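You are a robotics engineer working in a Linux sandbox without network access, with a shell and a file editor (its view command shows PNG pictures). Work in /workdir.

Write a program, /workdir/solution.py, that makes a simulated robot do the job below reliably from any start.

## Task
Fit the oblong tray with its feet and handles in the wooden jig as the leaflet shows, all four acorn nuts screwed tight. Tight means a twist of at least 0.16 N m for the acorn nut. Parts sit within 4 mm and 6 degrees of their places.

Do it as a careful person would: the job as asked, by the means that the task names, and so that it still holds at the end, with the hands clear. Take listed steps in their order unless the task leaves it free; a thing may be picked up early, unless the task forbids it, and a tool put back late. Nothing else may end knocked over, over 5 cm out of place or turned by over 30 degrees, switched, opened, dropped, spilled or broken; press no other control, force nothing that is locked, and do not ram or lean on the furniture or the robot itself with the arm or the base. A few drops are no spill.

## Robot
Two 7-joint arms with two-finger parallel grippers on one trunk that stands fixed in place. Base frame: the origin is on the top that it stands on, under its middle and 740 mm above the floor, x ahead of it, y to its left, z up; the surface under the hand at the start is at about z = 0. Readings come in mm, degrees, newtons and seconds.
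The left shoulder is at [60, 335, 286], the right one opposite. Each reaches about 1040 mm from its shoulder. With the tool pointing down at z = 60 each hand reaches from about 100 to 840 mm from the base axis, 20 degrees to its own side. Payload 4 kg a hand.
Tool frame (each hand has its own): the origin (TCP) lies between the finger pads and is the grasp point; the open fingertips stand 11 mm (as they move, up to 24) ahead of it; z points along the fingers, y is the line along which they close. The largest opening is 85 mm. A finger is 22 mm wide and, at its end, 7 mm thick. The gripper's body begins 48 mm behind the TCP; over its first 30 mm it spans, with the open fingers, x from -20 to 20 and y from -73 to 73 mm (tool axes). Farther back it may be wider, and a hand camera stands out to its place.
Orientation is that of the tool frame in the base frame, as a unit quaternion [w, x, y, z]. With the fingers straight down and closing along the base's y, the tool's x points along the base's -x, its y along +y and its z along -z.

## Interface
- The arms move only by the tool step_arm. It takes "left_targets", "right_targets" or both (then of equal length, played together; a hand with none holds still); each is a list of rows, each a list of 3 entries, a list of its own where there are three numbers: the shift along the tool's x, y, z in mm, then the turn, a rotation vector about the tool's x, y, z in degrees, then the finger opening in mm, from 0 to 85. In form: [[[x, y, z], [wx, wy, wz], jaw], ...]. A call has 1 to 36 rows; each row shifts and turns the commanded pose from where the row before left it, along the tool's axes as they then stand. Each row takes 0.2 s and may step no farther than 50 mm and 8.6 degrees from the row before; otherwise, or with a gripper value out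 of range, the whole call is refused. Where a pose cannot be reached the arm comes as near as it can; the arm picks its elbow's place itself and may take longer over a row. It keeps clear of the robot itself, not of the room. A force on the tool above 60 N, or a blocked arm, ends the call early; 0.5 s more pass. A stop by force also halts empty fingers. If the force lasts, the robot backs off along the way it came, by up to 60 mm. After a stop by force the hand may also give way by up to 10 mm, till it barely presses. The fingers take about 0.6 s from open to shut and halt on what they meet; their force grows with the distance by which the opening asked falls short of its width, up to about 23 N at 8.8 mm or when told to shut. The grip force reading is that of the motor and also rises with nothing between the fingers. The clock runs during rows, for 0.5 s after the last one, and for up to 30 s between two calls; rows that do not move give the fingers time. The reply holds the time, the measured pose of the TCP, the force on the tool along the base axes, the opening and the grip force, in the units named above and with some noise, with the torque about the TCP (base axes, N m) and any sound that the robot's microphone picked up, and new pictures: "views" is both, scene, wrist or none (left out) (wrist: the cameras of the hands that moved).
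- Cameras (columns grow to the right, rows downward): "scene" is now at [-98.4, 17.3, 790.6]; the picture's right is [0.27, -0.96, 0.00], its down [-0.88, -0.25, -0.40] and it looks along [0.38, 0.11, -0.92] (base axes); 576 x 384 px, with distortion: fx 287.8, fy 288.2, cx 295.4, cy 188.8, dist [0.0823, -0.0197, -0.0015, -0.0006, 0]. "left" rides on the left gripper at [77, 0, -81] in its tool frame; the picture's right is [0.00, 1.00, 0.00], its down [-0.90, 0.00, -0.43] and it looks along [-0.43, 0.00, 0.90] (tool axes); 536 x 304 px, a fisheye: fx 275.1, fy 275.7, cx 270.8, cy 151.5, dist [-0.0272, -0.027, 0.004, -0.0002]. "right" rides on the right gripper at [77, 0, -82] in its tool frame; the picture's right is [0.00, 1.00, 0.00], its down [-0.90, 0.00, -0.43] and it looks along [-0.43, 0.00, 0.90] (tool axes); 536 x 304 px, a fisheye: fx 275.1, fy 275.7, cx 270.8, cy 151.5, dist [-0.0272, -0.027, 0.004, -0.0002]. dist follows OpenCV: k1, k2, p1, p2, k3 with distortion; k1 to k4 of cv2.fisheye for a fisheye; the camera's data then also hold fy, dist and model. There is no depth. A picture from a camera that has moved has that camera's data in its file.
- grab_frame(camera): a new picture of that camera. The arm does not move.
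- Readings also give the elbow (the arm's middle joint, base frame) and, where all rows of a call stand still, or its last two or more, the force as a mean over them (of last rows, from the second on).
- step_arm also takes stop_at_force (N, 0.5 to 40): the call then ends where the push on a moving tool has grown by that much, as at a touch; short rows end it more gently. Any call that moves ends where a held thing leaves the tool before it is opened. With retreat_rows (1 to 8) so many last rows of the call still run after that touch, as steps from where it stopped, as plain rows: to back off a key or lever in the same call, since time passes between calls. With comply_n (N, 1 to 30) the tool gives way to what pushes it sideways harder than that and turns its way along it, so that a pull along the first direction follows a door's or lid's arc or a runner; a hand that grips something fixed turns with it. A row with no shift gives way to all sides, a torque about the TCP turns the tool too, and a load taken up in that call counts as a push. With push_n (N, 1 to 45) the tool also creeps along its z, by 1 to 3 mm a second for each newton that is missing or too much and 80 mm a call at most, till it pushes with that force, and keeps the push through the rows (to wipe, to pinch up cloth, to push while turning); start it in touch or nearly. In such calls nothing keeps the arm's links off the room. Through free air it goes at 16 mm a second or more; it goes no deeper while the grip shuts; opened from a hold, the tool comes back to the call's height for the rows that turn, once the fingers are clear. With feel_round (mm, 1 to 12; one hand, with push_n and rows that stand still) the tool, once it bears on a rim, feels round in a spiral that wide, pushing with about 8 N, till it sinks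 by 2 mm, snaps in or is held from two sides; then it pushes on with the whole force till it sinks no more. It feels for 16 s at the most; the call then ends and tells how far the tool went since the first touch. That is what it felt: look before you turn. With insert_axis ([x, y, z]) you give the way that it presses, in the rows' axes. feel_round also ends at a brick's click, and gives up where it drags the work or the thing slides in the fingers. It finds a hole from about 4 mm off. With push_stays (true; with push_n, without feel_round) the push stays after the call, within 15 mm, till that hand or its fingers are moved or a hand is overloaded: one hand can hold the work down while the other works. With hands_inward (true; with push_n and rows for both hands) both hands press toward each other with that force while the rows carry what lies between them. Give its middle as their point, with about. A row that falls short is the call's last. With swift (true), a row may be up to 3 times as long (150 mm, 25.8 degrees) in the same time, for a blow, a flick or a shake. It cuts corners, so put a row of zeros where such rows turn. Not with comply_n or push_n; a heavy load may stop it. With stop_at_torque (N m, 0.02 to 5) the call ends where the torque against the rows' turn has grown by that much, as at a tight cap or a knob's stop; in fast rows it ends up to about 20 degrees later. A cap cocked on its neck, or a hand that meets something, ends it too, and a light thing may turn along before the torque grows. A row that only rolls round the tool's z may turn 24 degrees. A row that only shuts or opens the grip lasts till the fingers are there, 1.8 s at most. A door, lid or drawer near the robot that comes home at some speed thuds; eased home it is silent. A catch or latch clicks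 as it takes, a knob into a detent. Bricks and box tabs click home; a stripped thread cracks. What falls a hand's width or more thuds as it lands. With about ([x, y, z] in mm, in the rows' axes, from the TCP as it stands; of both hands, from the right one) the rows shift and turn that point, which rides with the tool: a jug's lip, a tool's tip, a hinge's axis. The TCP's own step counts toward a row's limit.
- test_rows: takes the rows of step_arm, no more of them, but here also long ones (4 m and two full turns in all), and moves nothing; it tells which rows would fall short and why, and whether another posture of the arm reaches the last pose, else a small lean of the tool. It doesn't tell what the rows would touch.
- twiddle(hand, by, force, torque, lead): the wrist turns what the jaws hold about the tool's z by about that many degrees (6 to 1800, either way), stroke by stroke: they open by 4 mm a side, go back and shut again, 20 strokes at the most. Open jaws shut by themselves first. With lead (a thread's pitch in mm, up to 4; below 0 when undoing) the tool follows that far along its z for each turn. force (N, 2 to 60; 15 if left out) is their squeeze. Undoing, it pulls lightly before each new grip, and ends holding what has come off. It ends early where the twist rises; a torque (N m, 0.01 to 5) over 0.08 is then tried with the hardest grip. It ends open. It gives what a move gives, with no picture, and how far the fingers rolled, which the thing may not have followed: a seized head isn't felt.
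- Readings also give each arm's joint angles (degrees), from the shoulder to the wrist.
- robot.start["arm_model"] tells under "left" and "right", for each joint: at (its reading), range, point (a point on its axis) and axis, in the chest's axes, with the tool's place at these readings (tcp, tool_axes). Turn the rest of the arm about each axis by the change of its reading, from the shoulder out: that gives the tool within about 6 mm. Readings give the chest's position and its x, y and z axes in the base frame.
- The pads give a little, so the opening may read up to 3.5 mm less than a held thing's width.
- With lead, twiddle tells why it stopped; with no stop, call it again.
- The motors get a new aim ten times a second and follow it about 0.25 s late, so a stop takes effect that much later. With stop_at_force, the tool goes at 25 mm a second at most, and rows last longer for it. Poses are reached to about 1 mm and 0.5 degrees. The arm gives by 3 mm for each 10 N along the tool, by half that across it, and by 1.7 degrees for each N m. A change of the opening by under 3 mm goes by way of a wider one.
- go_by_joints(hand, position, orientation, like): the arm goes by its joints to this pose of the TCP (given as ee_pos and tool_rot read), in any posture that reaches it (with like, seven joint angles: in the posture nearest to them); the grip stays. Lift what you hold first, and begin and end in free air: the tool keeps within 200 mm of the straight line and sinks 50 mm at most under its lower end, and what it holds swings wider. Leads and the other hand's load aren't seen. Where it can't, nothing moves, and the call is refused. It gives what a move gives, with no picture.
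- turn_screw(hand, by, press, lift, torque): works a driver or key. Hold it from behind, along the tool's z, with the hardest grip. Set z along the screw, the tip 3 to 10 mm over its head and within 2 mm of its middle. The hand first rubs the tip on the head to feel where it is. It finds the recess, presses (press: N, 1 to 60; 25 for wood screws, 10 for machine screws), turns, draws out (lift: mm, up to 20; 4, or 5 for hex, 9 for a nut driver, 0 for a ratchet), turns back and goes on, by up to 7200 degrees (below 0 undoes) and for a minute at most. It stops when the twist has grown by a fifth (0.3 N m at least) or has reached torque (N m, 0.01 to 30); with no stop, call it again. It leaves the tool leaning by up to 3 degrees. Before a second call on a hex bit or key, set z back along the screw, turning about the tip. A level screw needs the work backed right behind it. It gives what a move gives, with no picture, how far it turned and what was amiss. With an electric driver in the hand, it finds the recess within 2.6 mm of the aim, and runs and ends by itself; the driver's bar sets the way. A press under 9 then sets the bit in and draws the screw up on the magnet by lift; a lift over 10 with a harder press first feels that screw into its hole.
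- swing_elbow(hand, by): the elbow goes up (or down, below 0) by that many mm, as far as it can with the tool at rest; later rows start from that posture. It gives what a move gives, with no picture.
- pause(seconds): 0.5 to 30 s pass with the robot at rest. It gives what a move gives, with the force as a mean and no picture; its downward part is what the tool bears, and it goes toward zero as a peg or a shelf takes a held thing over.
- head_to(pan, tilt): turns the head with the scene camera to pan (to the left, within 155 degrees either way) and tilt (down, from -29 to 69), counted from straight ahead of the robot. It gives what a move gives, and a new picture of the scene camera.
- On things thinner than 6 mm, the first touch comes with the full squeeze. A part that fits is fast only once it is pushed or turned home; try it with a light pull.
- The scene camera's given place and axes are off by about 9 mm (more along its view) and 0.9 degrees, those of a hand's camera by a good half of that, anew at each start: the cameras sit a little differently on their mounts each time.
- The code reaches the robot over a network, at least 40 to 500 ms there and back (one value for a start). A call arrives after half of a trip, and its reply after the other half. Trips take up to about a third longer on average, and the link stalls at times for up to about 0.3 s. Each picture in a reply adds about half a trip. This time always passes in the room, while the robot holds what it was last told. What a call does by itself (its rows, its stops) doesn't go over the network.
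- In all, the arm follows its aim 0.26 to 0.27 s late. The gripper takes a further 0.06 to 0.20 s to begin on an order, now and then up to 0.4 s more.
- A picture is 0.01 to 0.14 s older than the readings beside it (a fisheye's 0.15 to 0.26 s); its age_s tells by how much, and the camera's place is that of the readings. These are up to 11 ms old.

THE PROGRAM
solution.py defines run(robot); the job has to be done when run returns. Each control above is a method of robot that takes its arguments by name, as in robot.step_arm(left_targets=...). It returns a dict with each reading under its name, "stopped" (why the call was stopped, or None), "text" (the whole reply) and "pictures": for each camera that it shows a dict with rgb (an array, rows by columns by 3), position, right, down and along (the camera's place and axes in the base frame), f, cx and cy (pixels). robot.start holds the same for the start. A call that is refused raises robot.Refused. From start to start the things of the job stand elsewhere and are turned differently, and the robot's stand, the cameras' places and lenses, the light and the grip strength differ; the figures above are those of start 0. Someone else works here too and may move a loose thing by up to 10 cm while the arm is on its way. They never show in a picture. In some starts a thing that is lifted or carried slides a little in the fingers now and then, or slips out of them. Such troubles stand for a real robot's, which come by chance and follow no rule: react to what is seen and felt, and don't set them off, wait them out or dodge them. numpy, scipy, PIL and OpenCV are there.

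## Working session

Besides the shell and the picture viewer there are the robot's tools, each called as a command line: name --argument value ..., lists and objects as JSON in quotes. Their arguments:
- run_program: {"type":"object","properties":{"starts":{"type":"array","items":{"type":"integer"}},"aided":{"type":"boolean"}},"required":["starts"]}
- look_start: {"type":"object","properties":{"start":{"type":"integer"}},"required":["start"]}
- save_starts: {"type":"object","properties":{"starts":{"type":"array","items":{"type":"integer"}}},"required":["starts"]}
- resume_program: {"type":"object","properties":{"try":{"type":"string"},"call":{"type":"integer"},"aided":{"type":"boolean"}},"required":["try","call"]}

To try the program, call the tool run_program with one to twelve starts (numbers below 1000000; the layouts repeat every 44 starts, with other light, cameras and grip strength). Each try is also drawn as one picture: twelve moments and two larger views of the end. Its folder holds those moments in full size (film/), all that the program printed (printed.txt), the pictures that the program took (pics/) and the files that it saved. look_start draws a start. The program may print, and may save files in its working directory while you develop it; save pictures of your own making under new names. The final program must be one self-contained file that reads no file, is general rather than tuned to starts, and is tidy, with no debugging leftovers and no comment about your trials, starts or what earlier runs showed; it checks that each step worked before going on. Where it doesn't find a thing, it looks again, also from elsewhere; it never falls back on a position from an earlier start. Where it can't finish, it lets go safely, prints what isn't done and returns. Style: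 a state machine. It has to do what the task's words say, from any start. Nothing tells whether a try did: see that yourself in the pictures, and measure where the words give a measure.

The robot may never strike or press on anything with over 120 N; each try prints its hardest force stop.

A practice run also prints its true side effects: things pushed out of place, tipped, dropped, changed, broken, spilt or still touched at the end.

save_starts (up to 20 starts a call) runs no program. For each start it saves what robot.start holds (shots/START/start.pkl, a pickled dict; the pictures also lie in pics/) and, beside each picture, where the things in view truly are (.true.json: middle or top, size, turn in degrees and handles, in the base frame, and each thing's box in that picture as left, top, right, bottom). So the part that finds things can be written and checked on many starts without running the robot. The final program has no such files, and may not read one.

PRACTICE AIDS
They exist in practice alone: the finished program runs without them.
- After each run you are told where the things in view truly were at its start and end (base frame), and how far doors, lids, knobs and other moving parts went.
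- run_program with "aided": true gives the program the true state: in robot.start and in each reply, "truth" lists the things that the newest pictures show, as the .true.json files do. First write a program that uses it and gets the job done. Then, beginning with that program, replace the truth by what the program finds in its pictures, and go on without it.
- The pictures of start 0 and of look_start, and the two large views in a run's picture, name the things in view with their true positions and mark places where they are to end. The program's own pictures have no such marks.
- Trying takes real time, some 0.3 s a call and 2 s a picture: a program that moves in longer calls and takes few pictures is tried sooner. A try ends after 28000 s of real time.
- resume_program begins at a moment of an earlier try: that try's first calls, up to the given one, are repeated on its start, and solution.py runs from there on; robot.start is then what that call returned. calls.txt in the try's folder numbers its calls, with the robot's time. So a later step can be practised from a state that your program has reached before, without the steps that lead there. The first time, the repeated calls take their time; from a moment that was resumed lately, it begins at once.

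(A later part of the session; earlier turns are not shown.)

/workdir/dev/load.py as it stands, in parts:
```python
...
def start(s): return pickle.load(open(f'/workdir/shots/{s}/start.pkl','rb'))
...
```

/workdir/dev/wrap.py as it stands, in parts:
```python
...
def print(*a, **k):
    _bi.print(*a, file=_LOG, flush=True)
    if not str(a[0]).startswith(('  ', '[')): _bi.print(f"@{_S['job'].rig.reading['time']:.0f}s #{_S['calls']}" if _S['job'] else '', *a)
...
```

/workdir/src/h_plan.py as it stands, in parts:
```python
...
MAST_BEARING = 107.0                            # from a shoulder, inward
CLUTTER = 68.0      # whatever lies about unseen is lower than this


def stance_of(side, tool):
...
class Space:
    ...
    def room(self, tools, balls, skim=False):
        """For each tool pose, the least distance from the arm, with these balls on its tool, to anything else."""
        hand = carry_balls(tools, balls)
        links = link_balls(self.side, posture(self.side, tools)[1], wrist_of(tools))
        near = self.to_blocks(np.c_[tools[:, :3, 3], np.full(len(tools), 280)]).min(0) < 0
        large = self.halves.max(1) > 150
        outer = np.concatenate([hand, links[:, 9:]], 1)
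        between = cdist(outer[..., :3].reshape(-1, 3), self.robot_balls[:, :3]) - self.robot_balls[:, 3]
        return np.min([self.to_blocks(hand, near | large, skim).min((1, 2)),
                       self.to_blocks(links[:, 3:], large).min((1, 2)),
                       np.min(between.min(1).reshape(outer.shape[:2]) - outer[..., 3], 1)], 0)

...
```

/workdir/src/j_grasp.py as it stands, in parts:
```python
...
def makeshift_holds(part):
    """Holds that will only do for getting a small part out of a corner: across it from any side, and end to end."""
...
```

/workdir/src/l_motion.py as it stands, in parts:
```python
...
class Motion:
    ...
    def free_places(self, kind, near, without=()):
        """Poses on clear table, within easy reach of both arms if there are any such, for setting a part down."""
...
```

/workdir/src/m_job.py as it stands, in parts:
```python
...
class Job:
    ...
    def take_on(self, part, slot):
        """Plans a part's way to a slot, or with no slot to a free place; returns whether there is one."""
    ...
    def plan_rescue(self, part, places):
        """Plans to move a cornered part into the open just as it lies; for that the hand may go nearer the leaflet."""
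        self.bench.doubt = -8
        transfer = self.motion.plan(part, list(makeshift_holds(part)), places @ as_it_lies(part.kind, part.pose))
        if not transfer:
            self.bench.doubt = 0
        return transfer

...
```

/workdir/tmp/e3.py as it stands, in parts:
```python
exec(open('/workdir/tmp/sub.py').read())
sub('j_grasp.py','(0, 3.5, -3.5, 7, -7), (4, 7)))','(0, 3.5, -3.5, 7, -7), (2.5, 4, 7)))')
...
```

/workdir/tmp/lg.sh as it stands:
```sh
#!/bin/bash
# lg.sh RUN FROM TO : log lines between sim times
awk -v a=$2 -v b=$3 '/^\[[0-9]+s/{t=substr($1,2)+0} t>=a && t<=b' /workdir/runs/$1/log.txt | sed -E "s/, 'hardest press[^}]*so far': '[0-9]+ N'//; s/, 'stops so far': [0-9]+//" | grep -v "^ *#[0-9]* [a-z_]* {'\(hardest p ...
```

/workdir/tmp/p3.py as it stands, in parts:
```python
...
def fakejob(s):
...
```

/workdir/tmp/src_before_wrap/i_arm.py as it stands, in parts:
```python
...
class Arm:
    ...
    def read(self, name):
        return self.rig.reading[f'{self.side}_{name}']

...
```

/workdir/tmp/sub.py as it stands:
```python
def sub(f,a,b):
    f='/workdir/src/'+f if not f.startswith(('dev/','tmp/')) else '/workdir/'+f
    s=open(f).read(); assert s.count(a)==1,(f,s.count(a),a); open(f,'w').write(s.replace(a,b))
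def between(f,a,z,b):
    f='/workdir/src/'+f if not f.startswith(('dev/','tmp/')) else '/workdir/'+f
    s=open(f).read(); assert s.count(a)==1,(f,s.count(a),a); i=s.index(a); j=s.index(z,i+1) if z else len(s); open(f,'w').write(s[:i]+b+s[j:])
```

run_program --starts '[29,52,53,54,55,56,57,58,59,60,61,62]' --aided true

```text
start 29: the simulator could not run this start; take another

start 52: the program did not end by itself; ended at 195 s after 119 calls; force stops 0; side effects: none; picture: runs/033_start52/film.png
truly, at the start (base frame, mm): tray foot middle [301.0, 69.0, 24.0], turned 70.0 degrees; tray foot middle [213.0, 305.0, 24.0], turned 80.0 degrees; tray foot middle [403.0, 1.0, 24.0], turned -73.0 degrees; tray foot middle [425.0, 314.0, 24.0], turned 94.0 degrees; oblong tray middle [873.0, 14.0, 12.0], turned 69.0 degrees; tray handle middle [617.0, -133.0, 25.0], turned 127.0 degrees; tray handle middle [280.0, -147.0, 25.0], turned 78.0 degrees; acorn nut middle [268.0, 225.0, 15.0], turned 48.0 degrees; acorn nut middle [272.0, -57.0, 15.0], turned -9.0 degrees; acorn nut middle [559.0, 238.0, 15.0], turned 132.0 degrees; acorn nut middle [391.0, -132.0, 15.0], turned -51.0 degrees; leaflet middle [549.0, -299.0, 133.0], turned 178.0 degrees
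truly, at the end (base frame, mm): tray foot middle [301.0, 69.0, 24.0], turned 70.0 degrees; tray foot middle [213.0, 305.0, 24.0], turned 80.0 degrees; tray foot middle [403.0, 1.0, 24.0], turned -73.0 degrees; tray foot middle [425.0, 314.0, 24.0], turned 94.0 degrees; oblong tray middle [873.0, 14.0, 12.0], turned 69.0 degrees; tray handle middle [617.0, -133.0, 25.0], turned 127.0 degrees; tray handle middle [280.0, -147.0, 25.0], turned 78.0 degrees; acorn nut middle [268.0, 225.0, 15.0], turned 48.0 degrees; acorn nut middle [272.0, -57.0, 15.0], turned -9.0 degrees; acorn nut middle [559.0, 238.0, 15.0], turned 132.0 degrees; acorn nut middle [391.0, -132.0, 15.0], turned -51.0 degrees

start 53: the simulator could not run this start; take another

start 54: the program did not end by itself; ended at 152 s after 104 calls; force stops 0; side effects: none; picture: runs/033_start54/film.png
truly, at the start (base frame, mm): tray foot middle [432.0, -110.0, 24.0], turned 76.0 degrees; tray foot middle [841.0, 105.0, 24.0], turned -179.0 degrees; tray foot middle [602.0, 6.0, 24.0], turned 123.0 degrees; tray foot middle [540.0, 146.0, 24.0], turned 22.0 degrees; oblong tray middle [205.0, -97.0, 12.0], turned -79.0 degrees; tray handle middle [759.0, 180.0, 25.0], turned -144.0 degrees; tray handle middle [763.0, -262.0, 25.0], turned -119.0 degrees; acorn nut middle [440.0, 184.0, 15.0], turned -41.0 degrees; acorn nut middle [663.0, -111.0, 15.0], turned 57.0 degrees; acorn nut middle [883.0, -69.0, 15.0], turned 124.0 degrees; acorn nut middle [913.0, 70.0, 15.0], turned -47.0 degrees; leaflet middle [378.0, 353.0, 133.0], turned -4.0 degrees
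truly, at the end (base frame, mm): tray foot middle [432.0, -110.0, 24.0], turned 76.0 degrees; tray foot middle [841.0, 105.0, 24.0], turned -179.0 degrees; tray foot middle [602.0, 6.0, 24.0], turned 123.0 degrees; tray foot middle [540.0, 146.0, 24.0], turned 22.0 degrees; oblong tray middle [205.0, -97.0, 12.0], turned -79.0 degrees; tray handle middle [759.0, 180.0, 25.0], turned -144.0 degrees; tray handle middle [763.0, -262.0, 25.0], turned -119.0 degrees; acorn nut middle [440.0, 184.0, 15.0], turned -41.0 degrees; acorn nut middle [663.0, -111.0, 15.0], turned 57.0 degrees; acorn nut middle [883.0, -69.0, 15.0], turned 124.0 degrees; acorn nut middle [913.0, 70.0, 15.0], turned -47.0 degrees

start 55: the program ran to its end; ended at 1789 s after 773 calls; force stops 0; side effects: none; picture: runs/033_start55/film.png
truly, at the start (base frame, mm): tray foot middle [233.0, 58.0, 24.0], turned 23.0 degrees; tray foot middle [582.0, 91.0, 24.0], turned -67.0 degrees; tray foot middle [312.0, -109.0, 24.0], turned 1.0 degrees; tray foot middle [187.0, -50.0, 24.0], turned 150.0 degrees; oblong tray middle [895.0, 3.0, 12.0], turned -117.0 degrees; tray handle middle [618.0, -208.0, 25.0], turned 90.0 degrees; tray handle middle [286.0, 210.0, 25.0], turned 107.0 degrees; acorn nut middle [237.0, -24.0, 15.0], turned 6.0 degrees; acorn nut middle [376.0, -38.0, 15.0], turned 61.0 degrees; acorn nut middle [149.0, 104.0, 15.0], turned -124.0 degrees; acorn nut middle [129.0, -70.0, 15.0], turned 163.0 degrees; leaflet middle [565.0, -371.0, 133.0], turned -179.0 degrees
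truly, at the end (base frame, mm): tray foot middle [448.0, 22.0, 35.0], turned 0.0 degrees; tray foot middle [652.0, 22.0, 35.0], turned -92.0 degrees; tray foot middle [652.0, -82.0, 35.0], turned 88.0 degrees; tray foot middle [448.0, -82.0, 35.0], turned -92.0 degrees; oblong tray middle [551.0, -31.0, 55.0], turned 180.0 degrees; tray handle middle [652.0, -31.0, 71.0], turned 180.0 degrees; tray handle middle [449.0, -30.0, 71.0], turned 0.0 degrees; acorn nut middle [652.0, -82.0, 64.0], turned 82.0 degrees; acorn nut middle [652.0, 22.0, 64.0], turned 15.0 degrees; acorn nut middle [448.0, -82.0, 64.0], turned -152.0 degrees; acorn nut middle [448.0, 22.0, 64.0], turned 169.0 degrees
@354s #199 HARNESS drop foot at (447.5 -82.3 70.0 y90.5 t0.2) row 2/3 width 0.0
@354s #199 the foot has slipped out of the fingers
@396s #218 HARNESS rescue foot (443.8 -76.3 29.4 y55.6 t90.0) w47 cost 0.7 z [-0.2  0.1 -1. ] goal (290.7 -123.4 11.4 y55.6 t90.0)
@834s #439 HARNESS drop handle at (447.3 -31.8 74.3 y0.1 t0.3) row 19/19 width 0.0
@834s #439 the handle has slipped out of the fingers
@1036s #499 HARNESS rescue nut (236.9 -24.6 0.0 y-5.9 t0.0) w23.5 cost 0.4 z [-0.  -0.3 -1. ] goal (208.0 -8.0 0.0 y-5.9 t0.0)
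@1122s #547 HARNESS drop nut at (595.4 -48.5 116.8 y14.8 t0.5) row 20/23 width 0.0
@1122s #547 the nut has slipped out of the fingers
@1417s #656 the fingers have missed the nut
@1789s #773 the tray is fitted and its four nuts are tight
@1789s #773 END 1789s calls 773 looks 114 cpu 128 mishaps 4

start 56: the program ran to its end; ended at 2910 s after 1448 calls; force stops 0; side effects: none; picture: runs/033_start56/film.png
truly, at the start (base frame, mm): tray foot middle [174.0, -372.0, 24.0], turned 114.0 degrees; tray foot middle [429.0, 72.0, 24.0], turned 45.0 degrees; tray foot middle [321.0, -411.0, 24.0], turned -25.0 degrees; tray foot middle [182.0, -260.0, 24.0], turned 159.0 degrees; oblong tray middle [327.0, 312.0, 12.0], turned 93.0 degrees; tray handle middle [472.0, -68.0, 25.0], turned -130.0 degrees; tray handle middle [274.0, -302.0, 25.0], turned -57.0 degrees; acorn nut middle [50.0, -212.0, 15.0], turned 123.0 degrees; acorn nut middle [76.0, -105.0, 15.0], turned -78.0 degrees; acorn nut middle [331.0, -174.0, 15.0], turned 132.0 degrees; acorn nut middle [391.0, -324.0, 15.0], turned -30.0 degrees; leaflet middle [654.0, -51.0, 133.0], turned -91.0 degrees
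truly, at the end (base frame, mm): tray foot middle [282.0, -125.0, 30.0], turned -138.0 degrees; tray foot middle [267.0, 76.0, 29.0], turned -34.0 degrees; tray foot middle [382.0, -102.0, 35.0], turned 0.0 degrees; tray foot middle [382.0, 102.0, 35.0], turned 180.0 degrees; oblong tray middle [200.0, -458.0, 12.0], turned 135.0 degrees; acorn nut middle [397.0, 249.0, 15.0], turned -122.0 degrees; acorn nut middle [445.0, -349.0, 15.0], turned -28.0 degrees
@212s #111 the foot has slipped out of the fingers
@251s #127 HARNESS rescue foot (320.2 100.6 18.0 y31.1 t0.0) w22.5 cost 0.4 z [ 0.2  0.4 -0.9] goal (496.0 216.0 0.0 y31.1 t0.0)
@433s #224 the foot has slipped out of the fingers
@511s #258 HARNESS rescue foot (173.9 -372.8 0.0 y27.1 t0.0) w22.5 cost 0.6 z [ 0.   0.7 -0.7] goal (240.0 -424.0 0.0 y27.1 t0.0)
@676s #344 HARNESS rescue handle (473.0 -68.5 0.0 y49.8 t0.0) w47 cost 0.6 z [-0.2 -0.2 -1. ] goal (464.0 -392.0 1.7 y4.8 t0.0)
@695s #352 the fingers have missed the handle
@1091s #540 HARNESS rescue nut (77.3 -104.6 0.0 y-0.5 t0.0) w23.5 cost 0.4 z [ 0.2  0.1 -1. ] goal (336.0 -264.0 0.0 y-0.5 t0.0)
@1236s #605 HARNESS drop nut at (276.8 103.0 114.9 y150.1 t0.2) row 23/24 width 0.0
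@1236s #605 the nut has slipped out of the fingers
@1292s #638 the nut 1 does not go in
@1370s #682 HARNESS drop nut at (309.9 200.3 113.2 y23.8 t0.3) row 7/13 width 0.1
@1370s #682 the nut has slipped out of the fingers
@1670s #831 the nut 1 does not go in
@1784s #887 the handle 2 has not stayed in its place
@2124s #1059 the handle 1 has not stayed in its place
@2233s #1113 the tray has not stayed in its place
@2278s #1135 the tray is not where it was
@2318s #1156 the tray is not where it was
@2450s #1215 the foot 1 has not stayed in its place
@2508s #1247 the foot 3 has not stayed in its place
@2910s #1448 not done: foot 1, foot 3, tray, handle 1, handle 2, nut 1, nut 2, nut 3, nut 4
@2910s #1448 END 2910s calls 1448 looks 276 cpu 231 mishaps 14

start 57: the simulator could not run this start; take another

start 58: the program ran to its end; ended at 2004 s after 812 calls; force stops 0; side effects: none; picture: runs/033_start58/film.png
truly, at the start (base frame, mm): tray foot middle [232.0, 94.0, 24.0], turned -33.0 degrees; tray foot middle [146.0, -237.0, 24.0], turned 17.0 degrees; tray foot middle [443.0, -3.0, 24.0], turned 109.0 degrees; tray foot middle [377.0, -207.0, 24.0], turned -28.0 degrees; oblong tray middle [397.0, 376.0, 12.0], turned -104.0 degrees; tray handle middle [557.0, -359.0, 25.0], turned 87.0 degrees; tray handle middle [287.0, -338.0, 25.0], turned 59.0 degrees; acorn nut middle [229.0, -435.0, 15.0], turned -25.0 degrees; acorn nut middle [177.0, -55.0, 15.0], turned 168.0 degrees; acorn nut middle [385.0, -502.0, 15.0], turned -61.0 degrees; acorn nut middle [416.0, -159.0, 15.0], turned 166.0 degrees; leaflet middle [613.0, -63.0, 133.0], turned -81.0 degrees
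truly, at the end (base frame, mm): tray foot middle [382.0, -102.0, 35.0], turned -2.0 degrees; tray foot middle [382.0, 102.0, 35.0], turned 88.0 degrees; tray foot middle [278.0, -102.0, 35.0], turned -1.0 degrees; oblong tray middle [329.0, 0.0, 55.0], turned -90.0 degrees; tray handle middle [329.0, -102.0, 71.0], turned 90.0 degrees; tray handle middle [330.0, 102.0, 71.0], turned -90.0 degrees; acorn nut middle [278.0, -102.0, 64.0], turned 16.0 degrees; acorn nut middle [382.0, 102.0, 64.0], turned 56.0 degrees; acorn nut middle [382.0, -102.0, 64.0], turned -55.0 degrees; acorn nut middle [278.0, 102.0, 64.0], turned -65.0 degrees
@251s #128 HARNESS drop foot at (262.7 103.1 69.1 y14.3 t0.3) row 8/11 width 0.1
@251s #128 the foot has slipped out of the fingers
@278s #142 HARNESS rescue foot (262.8 103.0 18.0 y7.1 t0.0) w22.5 cost 0.5 z [ 0.3  0.4 -0.9] goal (464.0 -232.0 0.0 y-37.9 t0.0)
@378s #187 HARNESS drop foot at (284.4 69.8 70.0 y-74.9 t0.1) row 19/22 width 0.3
@378s #187 the foot has slipped out of the fingers
@665s #339 HARNESS drop foot at (321.1 -150.8 68.8 y5.0 t0.2) row 7/10 width 0.2
@665s #339 the foot has slipped out of the fingers
@709s #360 HARNESS rescue foot (339.2 -147.1 11.4 y-18.2 t90.0) w47 cost 2.4 z [ 0.  0. -1.] goal (345.7 -256.7 11.4 y-18.2 t90.0)
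@2004s #812 the tray is fitted and its four nuts are tight
@2004s #812 END 2004s calls 812 looks 115 cpu 132 mishaps 3

start 59: the simulator could not run this start; take another

start 60: the program ran to its end; ended at 1766 s after 831 calls; force stops 0; side effects: none; picture: runs/033_start60/film.png
truly, at the start (base frame, mm): tray foot middle [292.0, -65.0, 24.0], turned 122.0 degrees; tray foot middle [277.0, 208.0, 24.0], turned -50.0 degrees; tray foot middle [363.0, -147.0, 24.0], turned -78.0 degrees; tray foot middle [108.0, -200.0, 24.0], turned -167.0 degrees; oblong tray middle [346.0, 424.0, 12.0], turned 81.0 degrees; tray handle middle [499.0, -133.0, 25.0], turned -177.0 degrees; tray handle middle [349.0, -401.0, 25.0], turned -155.0 degrees; acorn nut middle [354.0, -275.0, 15.0], turned -79.0 degrees; acorn nut middle [112.0, -53.0, 15.0], turned -38.0 degrees; acorn nut middle [407.0, -177.0, 15.0], turned -16.0 degrees; acorn nut middle [600.0, -209.0, 15.0], turned -162.0 degrees; leaflet middle [613.0, 184.0, 133.0], turned -96.0 degrees
truly, at the end (base frame, mm): tray foot middle [328.0, -2.0, 35.0], turned -90.0 degrees; tray foot middle [432.0, -2.0, 35.0], turned -91.0 degrees; oblong tray middle [381.0, 100.0, 55.0], turned -90.0 degrees; tray handle middle [380.0, 202.0, 71.0], turned -90.0 degrees; tray handle middle [381.0, -2.0, 71.0], turned 90.0 degrees; acorn nut middle [328.0, -2.0, 64.0], turned -101.0 degrees; acorn nut middle [328.0, 202.0, 64.0], turned -16.0 degrees; acorn nut middle [432.0, 202.0, 64.0], turned -11.0 degrees; acorn nut middle [432.0, -2.0, 64.0], turned 168.0 degrees
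@186s #120 the foot has slipped out of the fingers
@325s #206 HARNESS drop foot at (276.4 -139.8 66.6 y48.3 t0.1) row 7/14 width 0.0
@325s #206 the foot has slipped out of the fingers
@389s #243 HARNESS drop foot at (277.2 -138.3 40.8 y47.4 t0.1) row 1/9 width 0.0
@389s #243 the foot has slipped out of the fingers
@470s #300 the tray is not where it was
@608s #371 HARNESS drop handle at (417.7 149.0 113.8 y75.8 t0.4) row 13/16 width 0.0
@608s #371 the handle has slipped out of the fingers
@622s #384 HARNESS rescue handle (419.5 150.7 55.7 y75.6 t10.8) w47 cost 1.2 z [ 0.2 -0.  -1. ] goal (531.1 -139.3 11.3 y30.6 t10.8)
@638s #392 the fingers have missed the handle
@675s #413 HARNESS rescue handle (419.1 151.2 56.2 y75.7 t10.5) w47 cost 1.2 z [ 0.2  0.3 -0.9] goal (307.4 -170.9 10.8 y30.7 t10.5)
@690s #421 the fingers have missed the handle
@710s #436 HARNESS rescue handle (407.4 148.8 46.0 y68.9 t0.0) w47 cost 0.6 z [ 0.2  0.7 -0.7] goal (528.0 -136.0 1.7 y23.9 t0.0)
@726s #444 the fingers have missed the handle
@791s #464 HARNESS rescue handle (406.3 149.5 46.0 y69.0 t0.0) w47 cost 0.4 z [-0.2 -0.5 -0.9] goal (400.0 376.0 1.7 y24.0 t0.0)
@805s #472 the fingers have missed the handle
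@1014s #585 the handle 2 does not go in
@1766s #831 the tray is fitted and its four nuts are tight
@1766s #831 END 1766s calls 831 looks 123 cpu 122 mishaps 10

start 61: the simulator could not run this start; take another

start 62: the program ran to its end; ended at 2909 s after 1523 calls; force stops 0; side effects: none; picture: runs/033_start62/film.png
truly, at the start (base frame, mm): tray foot middle [269.0, -284.0, 24.0], turned 149.0 degrees; tray foot middle [426.0, -104.0, 24.0], turned -160.0 degrees; tray foot middle [422.0, 29.0, 24.0], turned -175.0 degrees; tray foot middle [483.0, -267.0, 24.0], turned 0.0 degrees; oblong tray middle [359.0, 434.0, 12.0], turned -1.0 degrees; tray handle middle [415.0, -178.0, 25.0], turned 124.0 degrees; tray handle middle [211.0, -74.0, 25.0], turned -163.0 degrees; acorn nut middle [205.0, -229.0, 15.0], turned 28.0 degrees; acorn nut middle [343.0, -273.0, 15.0], turned -88.0 degrees; acorn nut middle [205.0, 146.0, 15.0], turned 18.0 degrees; acorn nut middle [47.0, -164.0, 15.0], turned -178.0 degrees; leaflet middle [632.0, 33.0, 133.0], turned -89.0 degrees
truly, at the end (base frame, mm): tray foot middle [382.0, 252.0, 35.0], turned -90.0 degrees; tray foot middle [278.0, 252.0, 35.0], turned 180.0 degrees; oblong tray middle [330.0, 150.0, 55.0], turned -90.0 degrees; tray handle middle [339.0, 55.0, 54.0], turned -85.0 degrees; tray handle middle [331.0, 252.0, 71.0], turned -90.0 degrees; acorn nut middle [205.0, -229.0, 15.0], turned 28.0 degrees; acorn nut middle [343.0, -273.0, 15.0], turned -88.0 degrees; acorn nut middle [366.0, -105.0, 15.0], turned 22.0 degrees
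@278s #168 HARNESS drop foot at (284.5 -60.5 69.7 y20.0 t0.2) row 8/12 width 0.0
@278s #168 the foot has slipped out of the fingers
@517s #301 HARNESS drop foot at (383.2 47.7 35.6 y0.1 t0.2) row 12/12 width 5.6
@517s #301 the foot has slipped out of the fingers
@797s #442 HARNESS drop handle at (349.3 13.5 113.2 y95.9 t0.1) row 8/10 width 0.2
@797s #442 the handle has slipped out of the fingers
@2909s #1523 not done: handle 2, nut 1, nut 2, nut 3, nut 4
@2909s #1523 END 2909s calls 1523 looks 303 cpu 201 mishaps 3
```

```bash
cd /workdir; uptime; free -m; df -h . | tail -1; du -sh runs; ps aux --sort=-%mem | head -5 | cut -c1-200; ls runs | tail -14; for s in 52 54; do echo == $s; tail -5 runs/033_start$s/log.txt | cut -c1-200; tail -3 runs/033_start$s/printed.txt | cut -c1-300; tail -3 runs/033_start$s/calls.txt | cut -c1-200; done; ls runs/033_start29 runs/033_start53 2>&1 | head
```

```text
 08:17:57 up 14:52,  0 users,  load average: 0.00, 0.00, 0.19
               total        used        free      shared  buff/cache   available
Mem:            3984         314        3736          13         115        3670
Swap:              0           0           0
/dev/vda        252G  5.7G   76G   7% /
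4.2G	runs
USER       PID %CPU %MEM    VSZ   RSS TTY      STAT START   TIME COMMAND
root         1  0.6  0.3  67548 14192 ?        S<Ll Dec22   5:24 /process_api --firecracker-init --addr 0.0.0.0:2024 --max-ws-buffer-size 32768 --block-local-connections --log-vsock-port 5002 --contro
agent     9660  0.0  0.1   7112  4240 ?        R    08:17   0:00 ps aux --sort=-%mem
agent      445  0.0  0.0   6196  3408 ?        Ss   Dec22   0:00 bash /dev/fd/3
032_start50
032_start51
033_start29
033_start52
033_start53
033_start54
033_start55
033_start56
033_start57
033_start58
033_start59
033_start60
033_start61
033_start62
== 52
      stock nut (390.8 -132.4 0.0 y5.0 t0.0) q1.18 sure
      stock nut (272.4 -57.6 0.0 y-1.3 t0.0) q1.23 sure
      stock foot (211.4 304.6 0.0 y-8.1 t0.0) q0.90 sure
      stock nut (-82.4 434.0 0.0 y0.0 t0.0) q0.00 
[195s #119 cpu26] choose
117 192.8 s step_arm
118 194.9 s pause
119 195.2 s grab_frame
== 54
      stock nut (913.6 70.4 0.0 y3.2 t0.0) q1.12 sure
      stock nut (883.4 -68.7 0.0 y4.5 t0.0) q0.92 sure
      stock handle (763.2 -262.1 0.0 y60.8 t0.0) q0.94 sure
      stock nut (664.0 -111.9 0.0 y-3.8 t0.0) q0.78 sure
[152s #104 cpu17] choose
102 150.5 s step_arm
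103 151.8 s pause
104 151.8 s grab_frame
runs/033_start29:
log.txt
look_000.pkl
look_001.pkl
look_002.pkl
look_003.pkl
look_004.pkl
look_005.pkl
look_006.pkl
look_007.pkl
```

```bash
cd /workdir && for s in 56 62; do echo == $s; awk '/^\[[0-9]+s/{t=$1} /plan |HARNESS|^[a-z]|examine/{print t,$0}' runs/033_start$s/log.txt | cut -c1-210 | awk -v s=$s '{t=substr($1,2)+0} (s==56 && t>1150) || (s==62 && t>740 && t<1400)' ; done
```

```text
== 56
[1161s       examine L[98, 99] at [ 463. -231.   14.] -> nut (463.4 -231.3 0.0 y-179.7 t0.0) q0.96 err[-0.6 0.7 -0.5 y-0.0 T0 z0]
[1161s       examine L[98, 99, 100] at [ 463. -231.   14.] -> nut (463.4 -231.1 0.0 y0.8 t0.0) q0.97 err[-0.6 0.9 -0.5 y-0.0 T0 z0]
[1198s       plan nut (334.9 -265.1 0.0 y0.3 t0.0) q1.00 -> nut 1: right cost 1.1 skew 0.2 goal (277.4 102.2 56.0 y150.0 t0.0)
[1223s HARNESS drop nut at (276.8 103.0 114.9 y150.1 t0.2) row 23/24 width 0.0
[1223s the nut has slipped out of the fingers
[1243s       plan nut (463.4 -231.1 0.0 y0.8 t0.0) q1.00 -> nut 1: right cost 0.6 skew 0.2 goal (277.4 102.2 56.0 y120.0 t0.0)
[1283s the nut 1 does not go in
[1311s       examine L[110, 111] at [336. 280.  11.] -> nut (335.1 281.4 0.0 y-3.8 t0.0) q0.98 err[-0.9 0.4 -0.5 y-0.0 T0 z0]
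[1311s       examine L[110, 111, 112] at [336. 280.  11.] -> nut (335.2 281.3 0.0 y-3.4 t0.0) q0.96 err[-0.8 0.3 -0.5 y-0.0 T0 z0]
[1340s       plan nut (335.2 281.3 0.0 y-3.4 t0.0) q1.00 -> nut 1: right cost 0.5 skew 0.0 goal (277.4 102.2 56.0 y60.0 t0.0)
[1362s HARNESS drop nut at (309.9 200.3 113.2 y23.8 t0.3) row 7/13 width 0.1
[1362s the nut has slipped out of the fingers
[1370s       examine L[116, 117] at [310. 200.  14.] -> NONE
[1370s       examine L[116, 117, 118] at [310. 200.  14.] -> NONE
[1397s       examine L[119, 120] at [234. 212.  14.] -> nut (226.4 218.5 19.2 y138.1 t119.0) q0.85 err[-0.1 0.0 0.2 y0.0 T119 z-10]
[1397s       examine L[119, 120, 121] at [234. 212.  14.] -> nut (226.2 218.5 19.2 y138.4 t119.0) q0.90 err[-0.3 0.1 0.2 y0.0 T119 z-10]
[1432s       plan nut (226.2 218.5 19.2 y138.4 t119.0) q1.00 -> None: right RESCUE w24 cost 0.6 skew 0.3 goal (326.5 288.4 18.6 y138.4 t119.0)
[1472s       examine L[126, 127] at [335. 280.  12.] -> nut (326.0 286.4 17.4 y136.5 t119.7) q0.97 err[0.4 0.0 -1.8 y0.0 T119 z-10]
[1472s       examine L[126, 127, 128] at [335. 280.  12.] -> nut (325.9 286.9 19.2 y133.5 t119.0) q0.88 err[-0.4 -0.3 0.2 y0.0 T119 z-10]
[1513s       plan nut (325.9 286.9 19.2 y133.5 t119.0) q1.00 -> None: right cost 4.5 skew 1.8 goal (496.0 216.0 0.0 y0.0 t0.0)
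[1557s       examine L[134, 135] at [495. 216.  17.] -> nut (494.9 215.3 0.0 y-2.9 t0.0) q0.98 err[-1.1 0.3 -0.5 y0.0 T0 z0]
[1557s       examine L[134, 135, 136] at [495. 216.  17.] -> nut (494.9 215.5 0.0 y-137.7 t0.0) q0.95 err[-1.1 0.5 -0.5 y-0.0 T0 z0]
[1615s       plan nut (494.9 215.5 0.0 y-137.7 t0.0) q1.00 -> nut 1: right cost 0.5 skew 0.2 goal (277.4 102.2 56.0 y-120.0 t0.0)
[1662s the nut 1 does not go in
[1690s       examine L[144, 145] at [399. 249.  13.] -> nut (396.1 249.5 0.0 y-2.4 t0.0) q0.96 err[-0.9 0.5 -0.5 y-0.0 T0 z0]
[1690s       examine L[144, 145, 146] at [399. 249.  13.] -> nut (396.2 249.3 0.0 y-5.0 t0.0) q0.93 err[-0.8 0.3 -0.5 y-0.0 T0 z0]
[1719s the handle 2 has not stayed in its place
[1784s       examine L[154, 155] at [ 330. -102.   70.] -> NONE
[1784s       examine L[154, 155, 156] at [ 330. -102.   70.] -> NONE
[1808s       examine L[157, 158] at [323. -31.  58.] -> NONE
[1808s       examine L[157, 158, 159] at [323. -31.  58.] -> NONE
[1858s       examine L[163, 164] at [350. 111.  60.] -> NONE
[1858s       examine L[163, 164, 165] at [350. 111.  60.] -> NONE
[1884s       examine L[166, 167] at [352. -30.  54.] -> NONE
[1884s       examine L[166, 167, 168] at [352. -30.  54.] -> NONE
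[1910s       examine L[169, 170] at [348.  -4.  54.] -> NONE
[1910s       examine L[169, 170, 171] at [348.  -4.  54.] -> NONE
[1933s       examine L[172, 173] at [376. 116.  60.] -> NONE
[1933s       examine L[172, 173, 174] at [376. 116.  60.] -> NONE
[1957s       examine L[175, 176] at [318. -53.  57.] -> NONE
[1957s       examine L[175, 176, 177] at [318. -53.  57.] -> NONE
[1984s       examine L[178, 179] at [287. -50.  60.] -> NONE
[1984s       examine L[178, 179, 180] at [287. -50.  60.] -> NONE
[2044s       examine L[184, 185] at [ 391. -143.    8.] -> NONE
[2044s       examine L[184, 185, 186] at [ 391. -143.    8.] -> NONE
[2082s       examine L[187, 188] at [343.  -8.  54.] -> handle (341.5 -39.5 69.5 y-57.7 t95.9) q0.73 err[-0.6 0.7 1.0 y16.3 T99 z50]
[2093s the handle 1 has not stayed in its place
[2174s       examine L[199, 200] at [361. 111.  60.] -> NONE
[2174s       examine L[199, 200, 201] at [361. 111.  60.] -> handle (329.5 107.1 48.3 y96.4 t5.1) q0.56 err[-0.6 -0.0 -1.5 y0.4 T5 z46]
[2201s the tray has not stayed in its place
[2233s       examine_tray L[206, 207] -> tray (338.8 4.0 52.1 y95.4 t4.6) q0.80 err[-0.6 -0.2 -1.3 y-0.6 T5 z39]
[2255s       plan tray (338.8 4.0 52.1 y95.4 t4.6) q1.00 -> None: left cost 4.8 skew 0.2 goal (240.0 312.0 0.0 y45.0 t0.0)
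[2269s the tray is not where it was
[2282s       examine_tray L[210, 211] -> tray (339.5 4.8 53.1 y95.5 t4.7) q0.86 err[0.0 0.6 -0.3 y-0.5 T5 z39]
[2299s       plan tray (339.5 4.8 53.1 y95.5 t4.7) q1.00 -> None: left cost 4.5 skew 0.2 goal (240.0 440.0 0.0 y180.0 t0.0)
[2309s the tray is not where it was
[2324s       examine_tray L[214, 215] -> tray (339.7 4.7 53.4 y95.7 t4.3) q0.74 err[0.3 0.5 -0.1 y-0.3 T5 z39]
[2348s       plan tray (339.7 4.7 53.4 y95.7 t4.3) q1.00 -> None: right cost 4.5 skew 0.6 goal (208.0 -456.0 0.0 y135.0 t0.0)
[2387s       fit examine_tray L217 tray (199.9 -457.6 0.0 y135.2 t0.0) m0.87 s0.73 d[-0.4  0.5  0.   0.   0.   0. ] err[-0.1 0.4 -0.4 y0.2 T0 z0]
[2387s       examine_tray L[217, 218] -> tray (199.9 -457.6 0.0 y135.2 t0.0) q0.87 err[-0.1 0.4 -0.4 y0.2 T0 z0]
[2412s the foot 1 has not stayed in its place
[2450s       examine L[223, 224] at [277. 102.  34.] -> NONE
[2450s       examine L[223, 224, 225] at [277. 102.  34.] -> foot (279.4 95.2 27.9 y-28.3 t90.9) q0.82 err[-0.8 -0.2 -1.5 y5.7 T90 z16]
[2476s the foot 3 has not stayed in its place
[2508s       examine L[230, 231] at [ 278. -102.   34.] -> foot (266.1 -107.4 29.4 y-46.7 t90.0) q0.80 err[0.2 0.5 -0.6 y1.3 T90 z18]
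[2545s       plan nut (277.4 102.2 56.0 y90.0 t0.0) q1.00 -> None: left cost 3.6 skew 0.2 goal (496.0 216.0 0.0 y135.0 t0.0)
[2563s       plan nut (277.4 102.2 56.0 y90.0 t0.0) q1.00 -> None: left cost 3.4 skew 0.2 goal (496.0 216.0 0.0 y90.0 t0.0)
[2578s       plan handle (341.5 -39.5 69.5 y-57.7 t95.9) q1.00 -> None: right cost 1.8 skew 0.7 goal (240.0 440.0 0.0 y135.0 t0.0)
[2594s       examine L[238, 239] at [340. -15.  67.] -> NONE
[2594s       examine L[238, 239, 240] at [340. -15.  67.] -> NONE
[2692s       examine L[252, 253] at [ 137. -370.   18.] -> NONE
[2692s       examine L[252, 253, 254] at [ 137. -370.   18.] -> NONE
[2719s       examine L[255, 256] at [ 117. -395.   18.] -> handle (120.2 -391.1 3.0 y136.1 t0.0) q0.78 err[-0.8 -0.1 -0.7 y0.1 T0 z3]
[2748s       plan nut (277.4 102.2 56.0 y90.0 t0.0) q1.00 -> None: right cost 3.9 skew 0.2 goal (304.0 248.0 0.0 y90.0 t0.0)
[2764s       plan nut (277.4 102.2 56.0 y90.0 t0.0) q1.00 -> None: right cost 0.3 skew 0.0 goal (304.0 248.0 0.0 y45.0 t0.0)
[2791s       plan handle (329.5 107.1 48.3 y96.4 t5.1) q1.00 -> None: right cost 0.4 skew 0.0 goal (272.0 248.0 0.0 y90.0 t0.0)
[2807s       examine L[263, 264] at [328. 109.  73.] -> NONE
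[2807s       examine L[263, 264, 265] at [328. 109.  73.] -> NONE
[2898s not done: foot 1, foot 3, tray, handle 1, handle 2, nut 1, nut 2, nut 3, nut 4
== 62
[771s       plan handle (416.4 -176.9 0.0 y124.4 t0.0) q0.63 -> handle 2: left cost 0.1 skew 0.0 goal (331.0 47.7 46.0 y90.0 t0.0)
[788s HARNESS drop handle at (349.3 13.5 113.2 y95.9 t0.1) row 8/10 width 0.2
[788s the handle has slipped out of the fingers
[797s       examine L[74, 75] at [349.  13.  70.] -> NONE
[797s       examine L[74, 75, 76] at [349.  13.  70.] -> NONE
[818s       examine L[77, 78] at [339.  53.  54.] -> NONE
[818s       examine L[77, 78, 79] at [339.  53.  54.] -> NONE
[844s       examine L[80, 81] at [340.  54.  54.] -> NONE
[844s       examine L[80, 81, 82] at [340.  54.  54.] -> NONE
[873s       examine L[83, 84] at [340.  54.  54.] -> NONE
[873s       examine L[83, 84, 85] at [340.  54.  54.] -> NONE
[944s       examine L[95, 96] at [356. -30.   8.] -> NONE
[944s       examine L[95, 96, 97] at [356. -30.   8.] -> NONE
[967s       examine L[98, 99] at [354.  -8.  14.] -> NONE
[967s       examine L[98, 99, 100] at [354.  -8.  14.] -> NONE
[1024s       examine L[105, 106] at [221.  61.  60.] -> NONE
[1024s       examine L[105, 106, 107] at [221.  61.  60.] -> NONE
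[1060s       examine L[110, 111] at [218. 227.  60.] -> NONE
[1060s       examine L[110, 111, 112] at [218. 227.  60.] -> NONE
[1082s       examine L[113, 114] at [381. -24.   8.] -> NONE
[1082s       examine L[113, 114, 115] at [381. -24.   8.] -> NONE
[1103s       examine L[116, 117] at [285. -14.  60.] -> NONE
[1103s       examine L[116, 117, 118] at [285. -14.  60.] -> NONE
[1130s       examine L[119, 120] at [339.  -4.  14.] -> NONE
[1130s       examine L[119, 120, 121] at [339.  -4.  14.] -> NONE
[1160s       examine L[122, 123] at [388.   1.  60.] -> NONE
[1160s       examine L[122, 123, 124] at [388.   1.  60.] -> NONE
[1190s       examine L[125, 126] at [367.  36.  60.] -> NONE
[1190s       examine L[125, 126, 127] at [367.  36.  60.] -> NONE
[1232s       examine L[130, 131] at [253. 297.  60.] -> NONE
[1232s       examine L[130, 131, 132] at [253. 297.  60.] -> NONE
[1266s       examine L[133, 134] at [336. -38.  24.] -> NONE
[1266s       examine L[133, 134, 135] at [336. -38.  24.] -> NONE
[1286s       examine L[136, 137] at [275. -11.  60.] -> NONE
[1286s       examine L[136, 137, 138] at [275. -11.  60.] -> NONE
[1309s       examine L[139, 140] at [235.  32.  60.] -> NONE
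[1309s       examine L[139, 140, 141] at [235.  32.  60.] -> NONE
[1349s       examine L[144, 145] at [282. -10.  60.] -> NONE
[1349s       examine L[144, 145, 146] at [282. -10.  60.] -> NONE
[1392s       examine L[149, 150] at [395. 301.  60.] -> NONE
[1392s       examine L[149, 150, 151] at [395. 301.  60.] -> NONE
```

```bash
cd /workdir && for s in 29 53 57 59 61 52 54 55; do echo == $s $(stat -c %y runs/033_start$s/log.txt); grep -E '^\[[0-9]+s' runs/033_start$s/log.txt | tail -2;  tail -1 runs/033_start$s/log.txt | cut -c1-200; done; dmesg 2>/dev/null | tail -5; cat > tmp/p8.py <<'E'
src=open('tmp/p6.py').read().split("ENDWISE=")[0]; exec(src)
import resource,tracemalloc
print('base MB',resource.getrusage(0).ru_maxrss/1e3)
tracemalloc.start()
job=fakejob(8); b=job.bench
for kind in ('foot','nut','handle','tray'):
    part=[p for p in b.loose if p.kind==kind][0]
    tracemalloc.reset_peak(); t0=time.time(); job.take_on(part,[s for s in b.slots if s.kind==kind][0]); print(kind,'usual peak MB',tracemalloc.get_traced_memory()[1]/1e6,time.time()-t0)
    tracemalloc.reset_peak(); t0=time.time(); pl=job.motion.free_places(kind,part.centre,[part]); print(kind,'free places peak MB',tracemalloc.get_traced_memory()[1]/1e6,time.time()-t0)
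    tracemalloc.reset_peak(); t0=time.time(); job.take_on(part,None); print(kind,'aside peak MB',tracemalloc.get_traced_memory()[1]/1e6,time.time()-t0)
    if kind!='tray':
        tracemalloc.reset_peak(); t0=time.time(); job.plan_rescue(part,pl); print(kind,'rescue peak MB',tracemalloc.get_traced_memory()[1]/1e6,time.time()-t0,[len(h.tools) for h in makeshift_holds(part)])
print('max MB',resource.getrusage(0).ru_maxrss/1e3)
E
python3 tmp/p8.py
```

```text
== 29 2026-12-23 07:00:46.836701704 +0000
[674s #415 cpu40] inspect
[680s #419 cpu40] choose
[680s #419 cpu40] choose
== 53 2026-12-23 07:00:49.388701589 +0000
[662s #385 cpu42] take_stock
[662s #385 cpu42] study
      examine L[69, 70, 71] at [ 364. -123.   70.] -> NONE
== 57 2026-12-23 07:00:47.608701669 +0000
[713s #391 cpu50] seat
[726s #397 cpu50] release
[726s #397 cpu50] release
== 59 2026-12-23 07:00:39.943157575 +0000
[706s #411 cpu59] take_stock
[706s #411 cpu59] study
[706s #411 cpu59] study
== 61 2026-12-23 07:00:37.108702140 +0000
[704s #362 cpu61] take_stock
[704s #362 cpu61] study
      swing {'hand': 'right', 'by': 33.0516343469875} now off 36.0
== 52 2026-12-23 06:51:30.524726687 +0000
[195s #119 cpu26] take_stock
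[195s #119 cpu26] choose
[195s #119 cpu26] choose
== 54 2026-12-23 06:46:46.772739430 +0000
[152s #104 cpu17] take_stock
[152s #104 cpu17] choose
[152s #104 cpu17] choose
== 55 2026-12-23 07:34:32.720610723 +0000
[1785s #771 cpu128] inspect
[1785s #771 cpu128] choose
END 1789s calls 773 looks 114 cpu 128 mishaps 4
base MB 91.524
foot usual peak MB 203.104579 1.0730314254760742
foot free places peak MB 18.96991 0.19013690948486328
foot aside peak MB 416.960777 2.7256453037261963
foot rescue peak MB 1361.161079 5.94379186630249 [6840, 0]
nut usual peak MB 256.70924 1.5085406303405762
nut free places peak MB 19.713072 0.22811198234558105
nut aside peak MB 426.060685 2.3340237140655518
nut rescue peak MB 884.206438 4.260048866271973 [4440, 0]
handle usual peak MB 13.046017 0.24143743515014648
handle free places peak MB 19.271982 0.2111525535583496
handle aside peak MB 85.994532 0.6497969627380371
handle rescue peak MB 245.039578 1.5410239696502686 [570, 0]
tray usual peak MB 66.024367 0.4353611469268799
tray free places peak MB 10.559406 0.20026397705078125
tray aside peak MB 66.027558 0.5306978225708008
max MB 1457.336
```

```bash
cd /workdir && cat > tmp/e4.py <<'E'
exec(open('/workdir/tmp/sub.py').read())
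sub('h_plan.py','''        """For each tool pose, the least distance from the arm, with these balls on its tool, to anything else."""
''','''        """For each tool pose, the least distance from the arm, with these balls on its tool, to anything else."""
        if len(tools) > BATCH:
            return np.concatenate([self.room(tools[n:n + BATCH], balls, skim) for n in range(0, len(tools), BATCH)])
''')
sub('h_plan.py','''CLUTTER = 68.0      # whatever lies about unseen is lower than this
''','''CLUTTER = 68.0      # whatever lies about unseen is lower than this
BATCH = 32          # how many poses are checked at once
''')
E
python3 tmp/e4.py; python3 tmp/p8.py; bash tmp/lg.sh 033_start56 1220 1300 230
```

```text
base MB 91.684
foot usual peak MB 11.649819 0.9589459896087646
foot free places peak MB 19.006483 0.201765775680542
foot aside peak MB 19.011929 2.020199775695801
foot rescue peak MB 92.466724 4.5883848667144775 [6840, 0]
nut usual peak MB 9.996833 1.5069475173950195
nut free places peak MB 19.712616 0.23200297355651855
nut aside peak MB 19.712822 2.377822160720825
nut rescue peak MB 53.237474 3.6244592666625977 [4440, 0]
handle usual peak MB 12.54841 0.2820010185241699
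handle free places peak MB 19.270801 0.21527838706970215
handle aside peak MB 19.269895 0.6316962242126465
handle rescue peak MB 17.238225 1.142655372619629 [570, 0]
tray usual peak MB 11.521581 0.4352688789367676
tray free places peak MB 10.557661 0.2038559913635254
tray aside peak MB 10.555218 0.5849950313568115
max MB 193.224
[1223s #600 cpu127] carry
HARNESS drop nut at (276.8 103.0 114.9 y150.1 t0.2) row 23/24 width 0.0
the nut has slipped out of the fingers
[1236s #605 cpu128] recover
[1236s #605 cpu128] choose
[1236s #605 cpu128] inspect
      fit shows L103 handle (329.8 102.2 46.0 y90.0 t0.0) m0.70 s1.00 d[ 0.3 -0.1  0.   0.   0.  -0. ] err[-1.2 -0.8 -0.7 y-0.0 T0 z46]
      fit shows L103 handle (328.8 -101.5 46.0 y89.6 t0.0) m0.64 s0.40 d[-0.7  0.2  0.   0.   0.  -0.4] err[-1.2 0.5 -0.7 y-0.4 T0 z46]
      spot L103 
[1243s #610 cpu128] choose
      plan nut (463.4 -231.1 0.0 y0.8 t0.0) q1.00 -> nut 1: right cost 0.6 skew 0.2 goal (277.4 102.2 56.0 y120.0 t0.0)
[1243s #611 cpu130] approach
      relocate L104 nut was err[-0.6 0.9 -0.5 y-0.0 T0 z0] -> (464.2 -231.3 0.0 y0.8 t0.0) err[0.2 0.7 -0.5 y-0.0 T0 z0]
[1253s #615 cpu130] grasp
      fit gripped L105 nut (465.1 -231.7 0.0 y0.4 t0.0) m1.00 s0.59 d[ 1.  -0.4  0.   0.   0.  -0.5] err[0.1 0.3 -0.5 y-0.0 T0 z0]
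[1266s #622 cpu130] carry
[1272s #624 cpu130] seat
      HELD nut  err[1.0 0.1 -1.4 y-0.0 T8 z81] w 23.9 23.9
      lowered: off goal [-2.4  0.3 25.5  0.2 -0.1  0.1] F[-0.1, -0.2, 1.0] w23.9 touch
      lowered: off goal [-1.   0.  24.9  0.2 -0.1 -0. ] F[-0.3, 0.8, 0.5] w23.9 touch
[1280s #629 cpu130] carry
[1283s #633 cpu130] seat
      HELD nut  err[0.7 -0.4 -4.7 y0.0 T4 z82] w 23.9 23.9
      lowered: off goal [ 0.1 -0.  20.5  0.   0.3 -0.1] F[0.1, 0.8, -0.7] w23.3 touch
      lowered: off goal [ 0.6 -0.3 19.6  0.   0.3 -0.1] F[0.5, 0.1, 0.7] w23.3 touch
the nut 1 does not go in
[1292s #638 cpu130] recover
[1292s #638 cpu130] put_away
[1295s #640 cpu130] carry
[1298s #642 cpu130] set_down
      HELD nut  err[0.4 -0.4 -7.6 y-0.0 T3 z33] w 23.3 23.9
      lowered: off goal [-0.4  0.1 -3.1 -0.1  0.  -0.2] F[0.2, 0.5, 0.4] w23.3 touch
```

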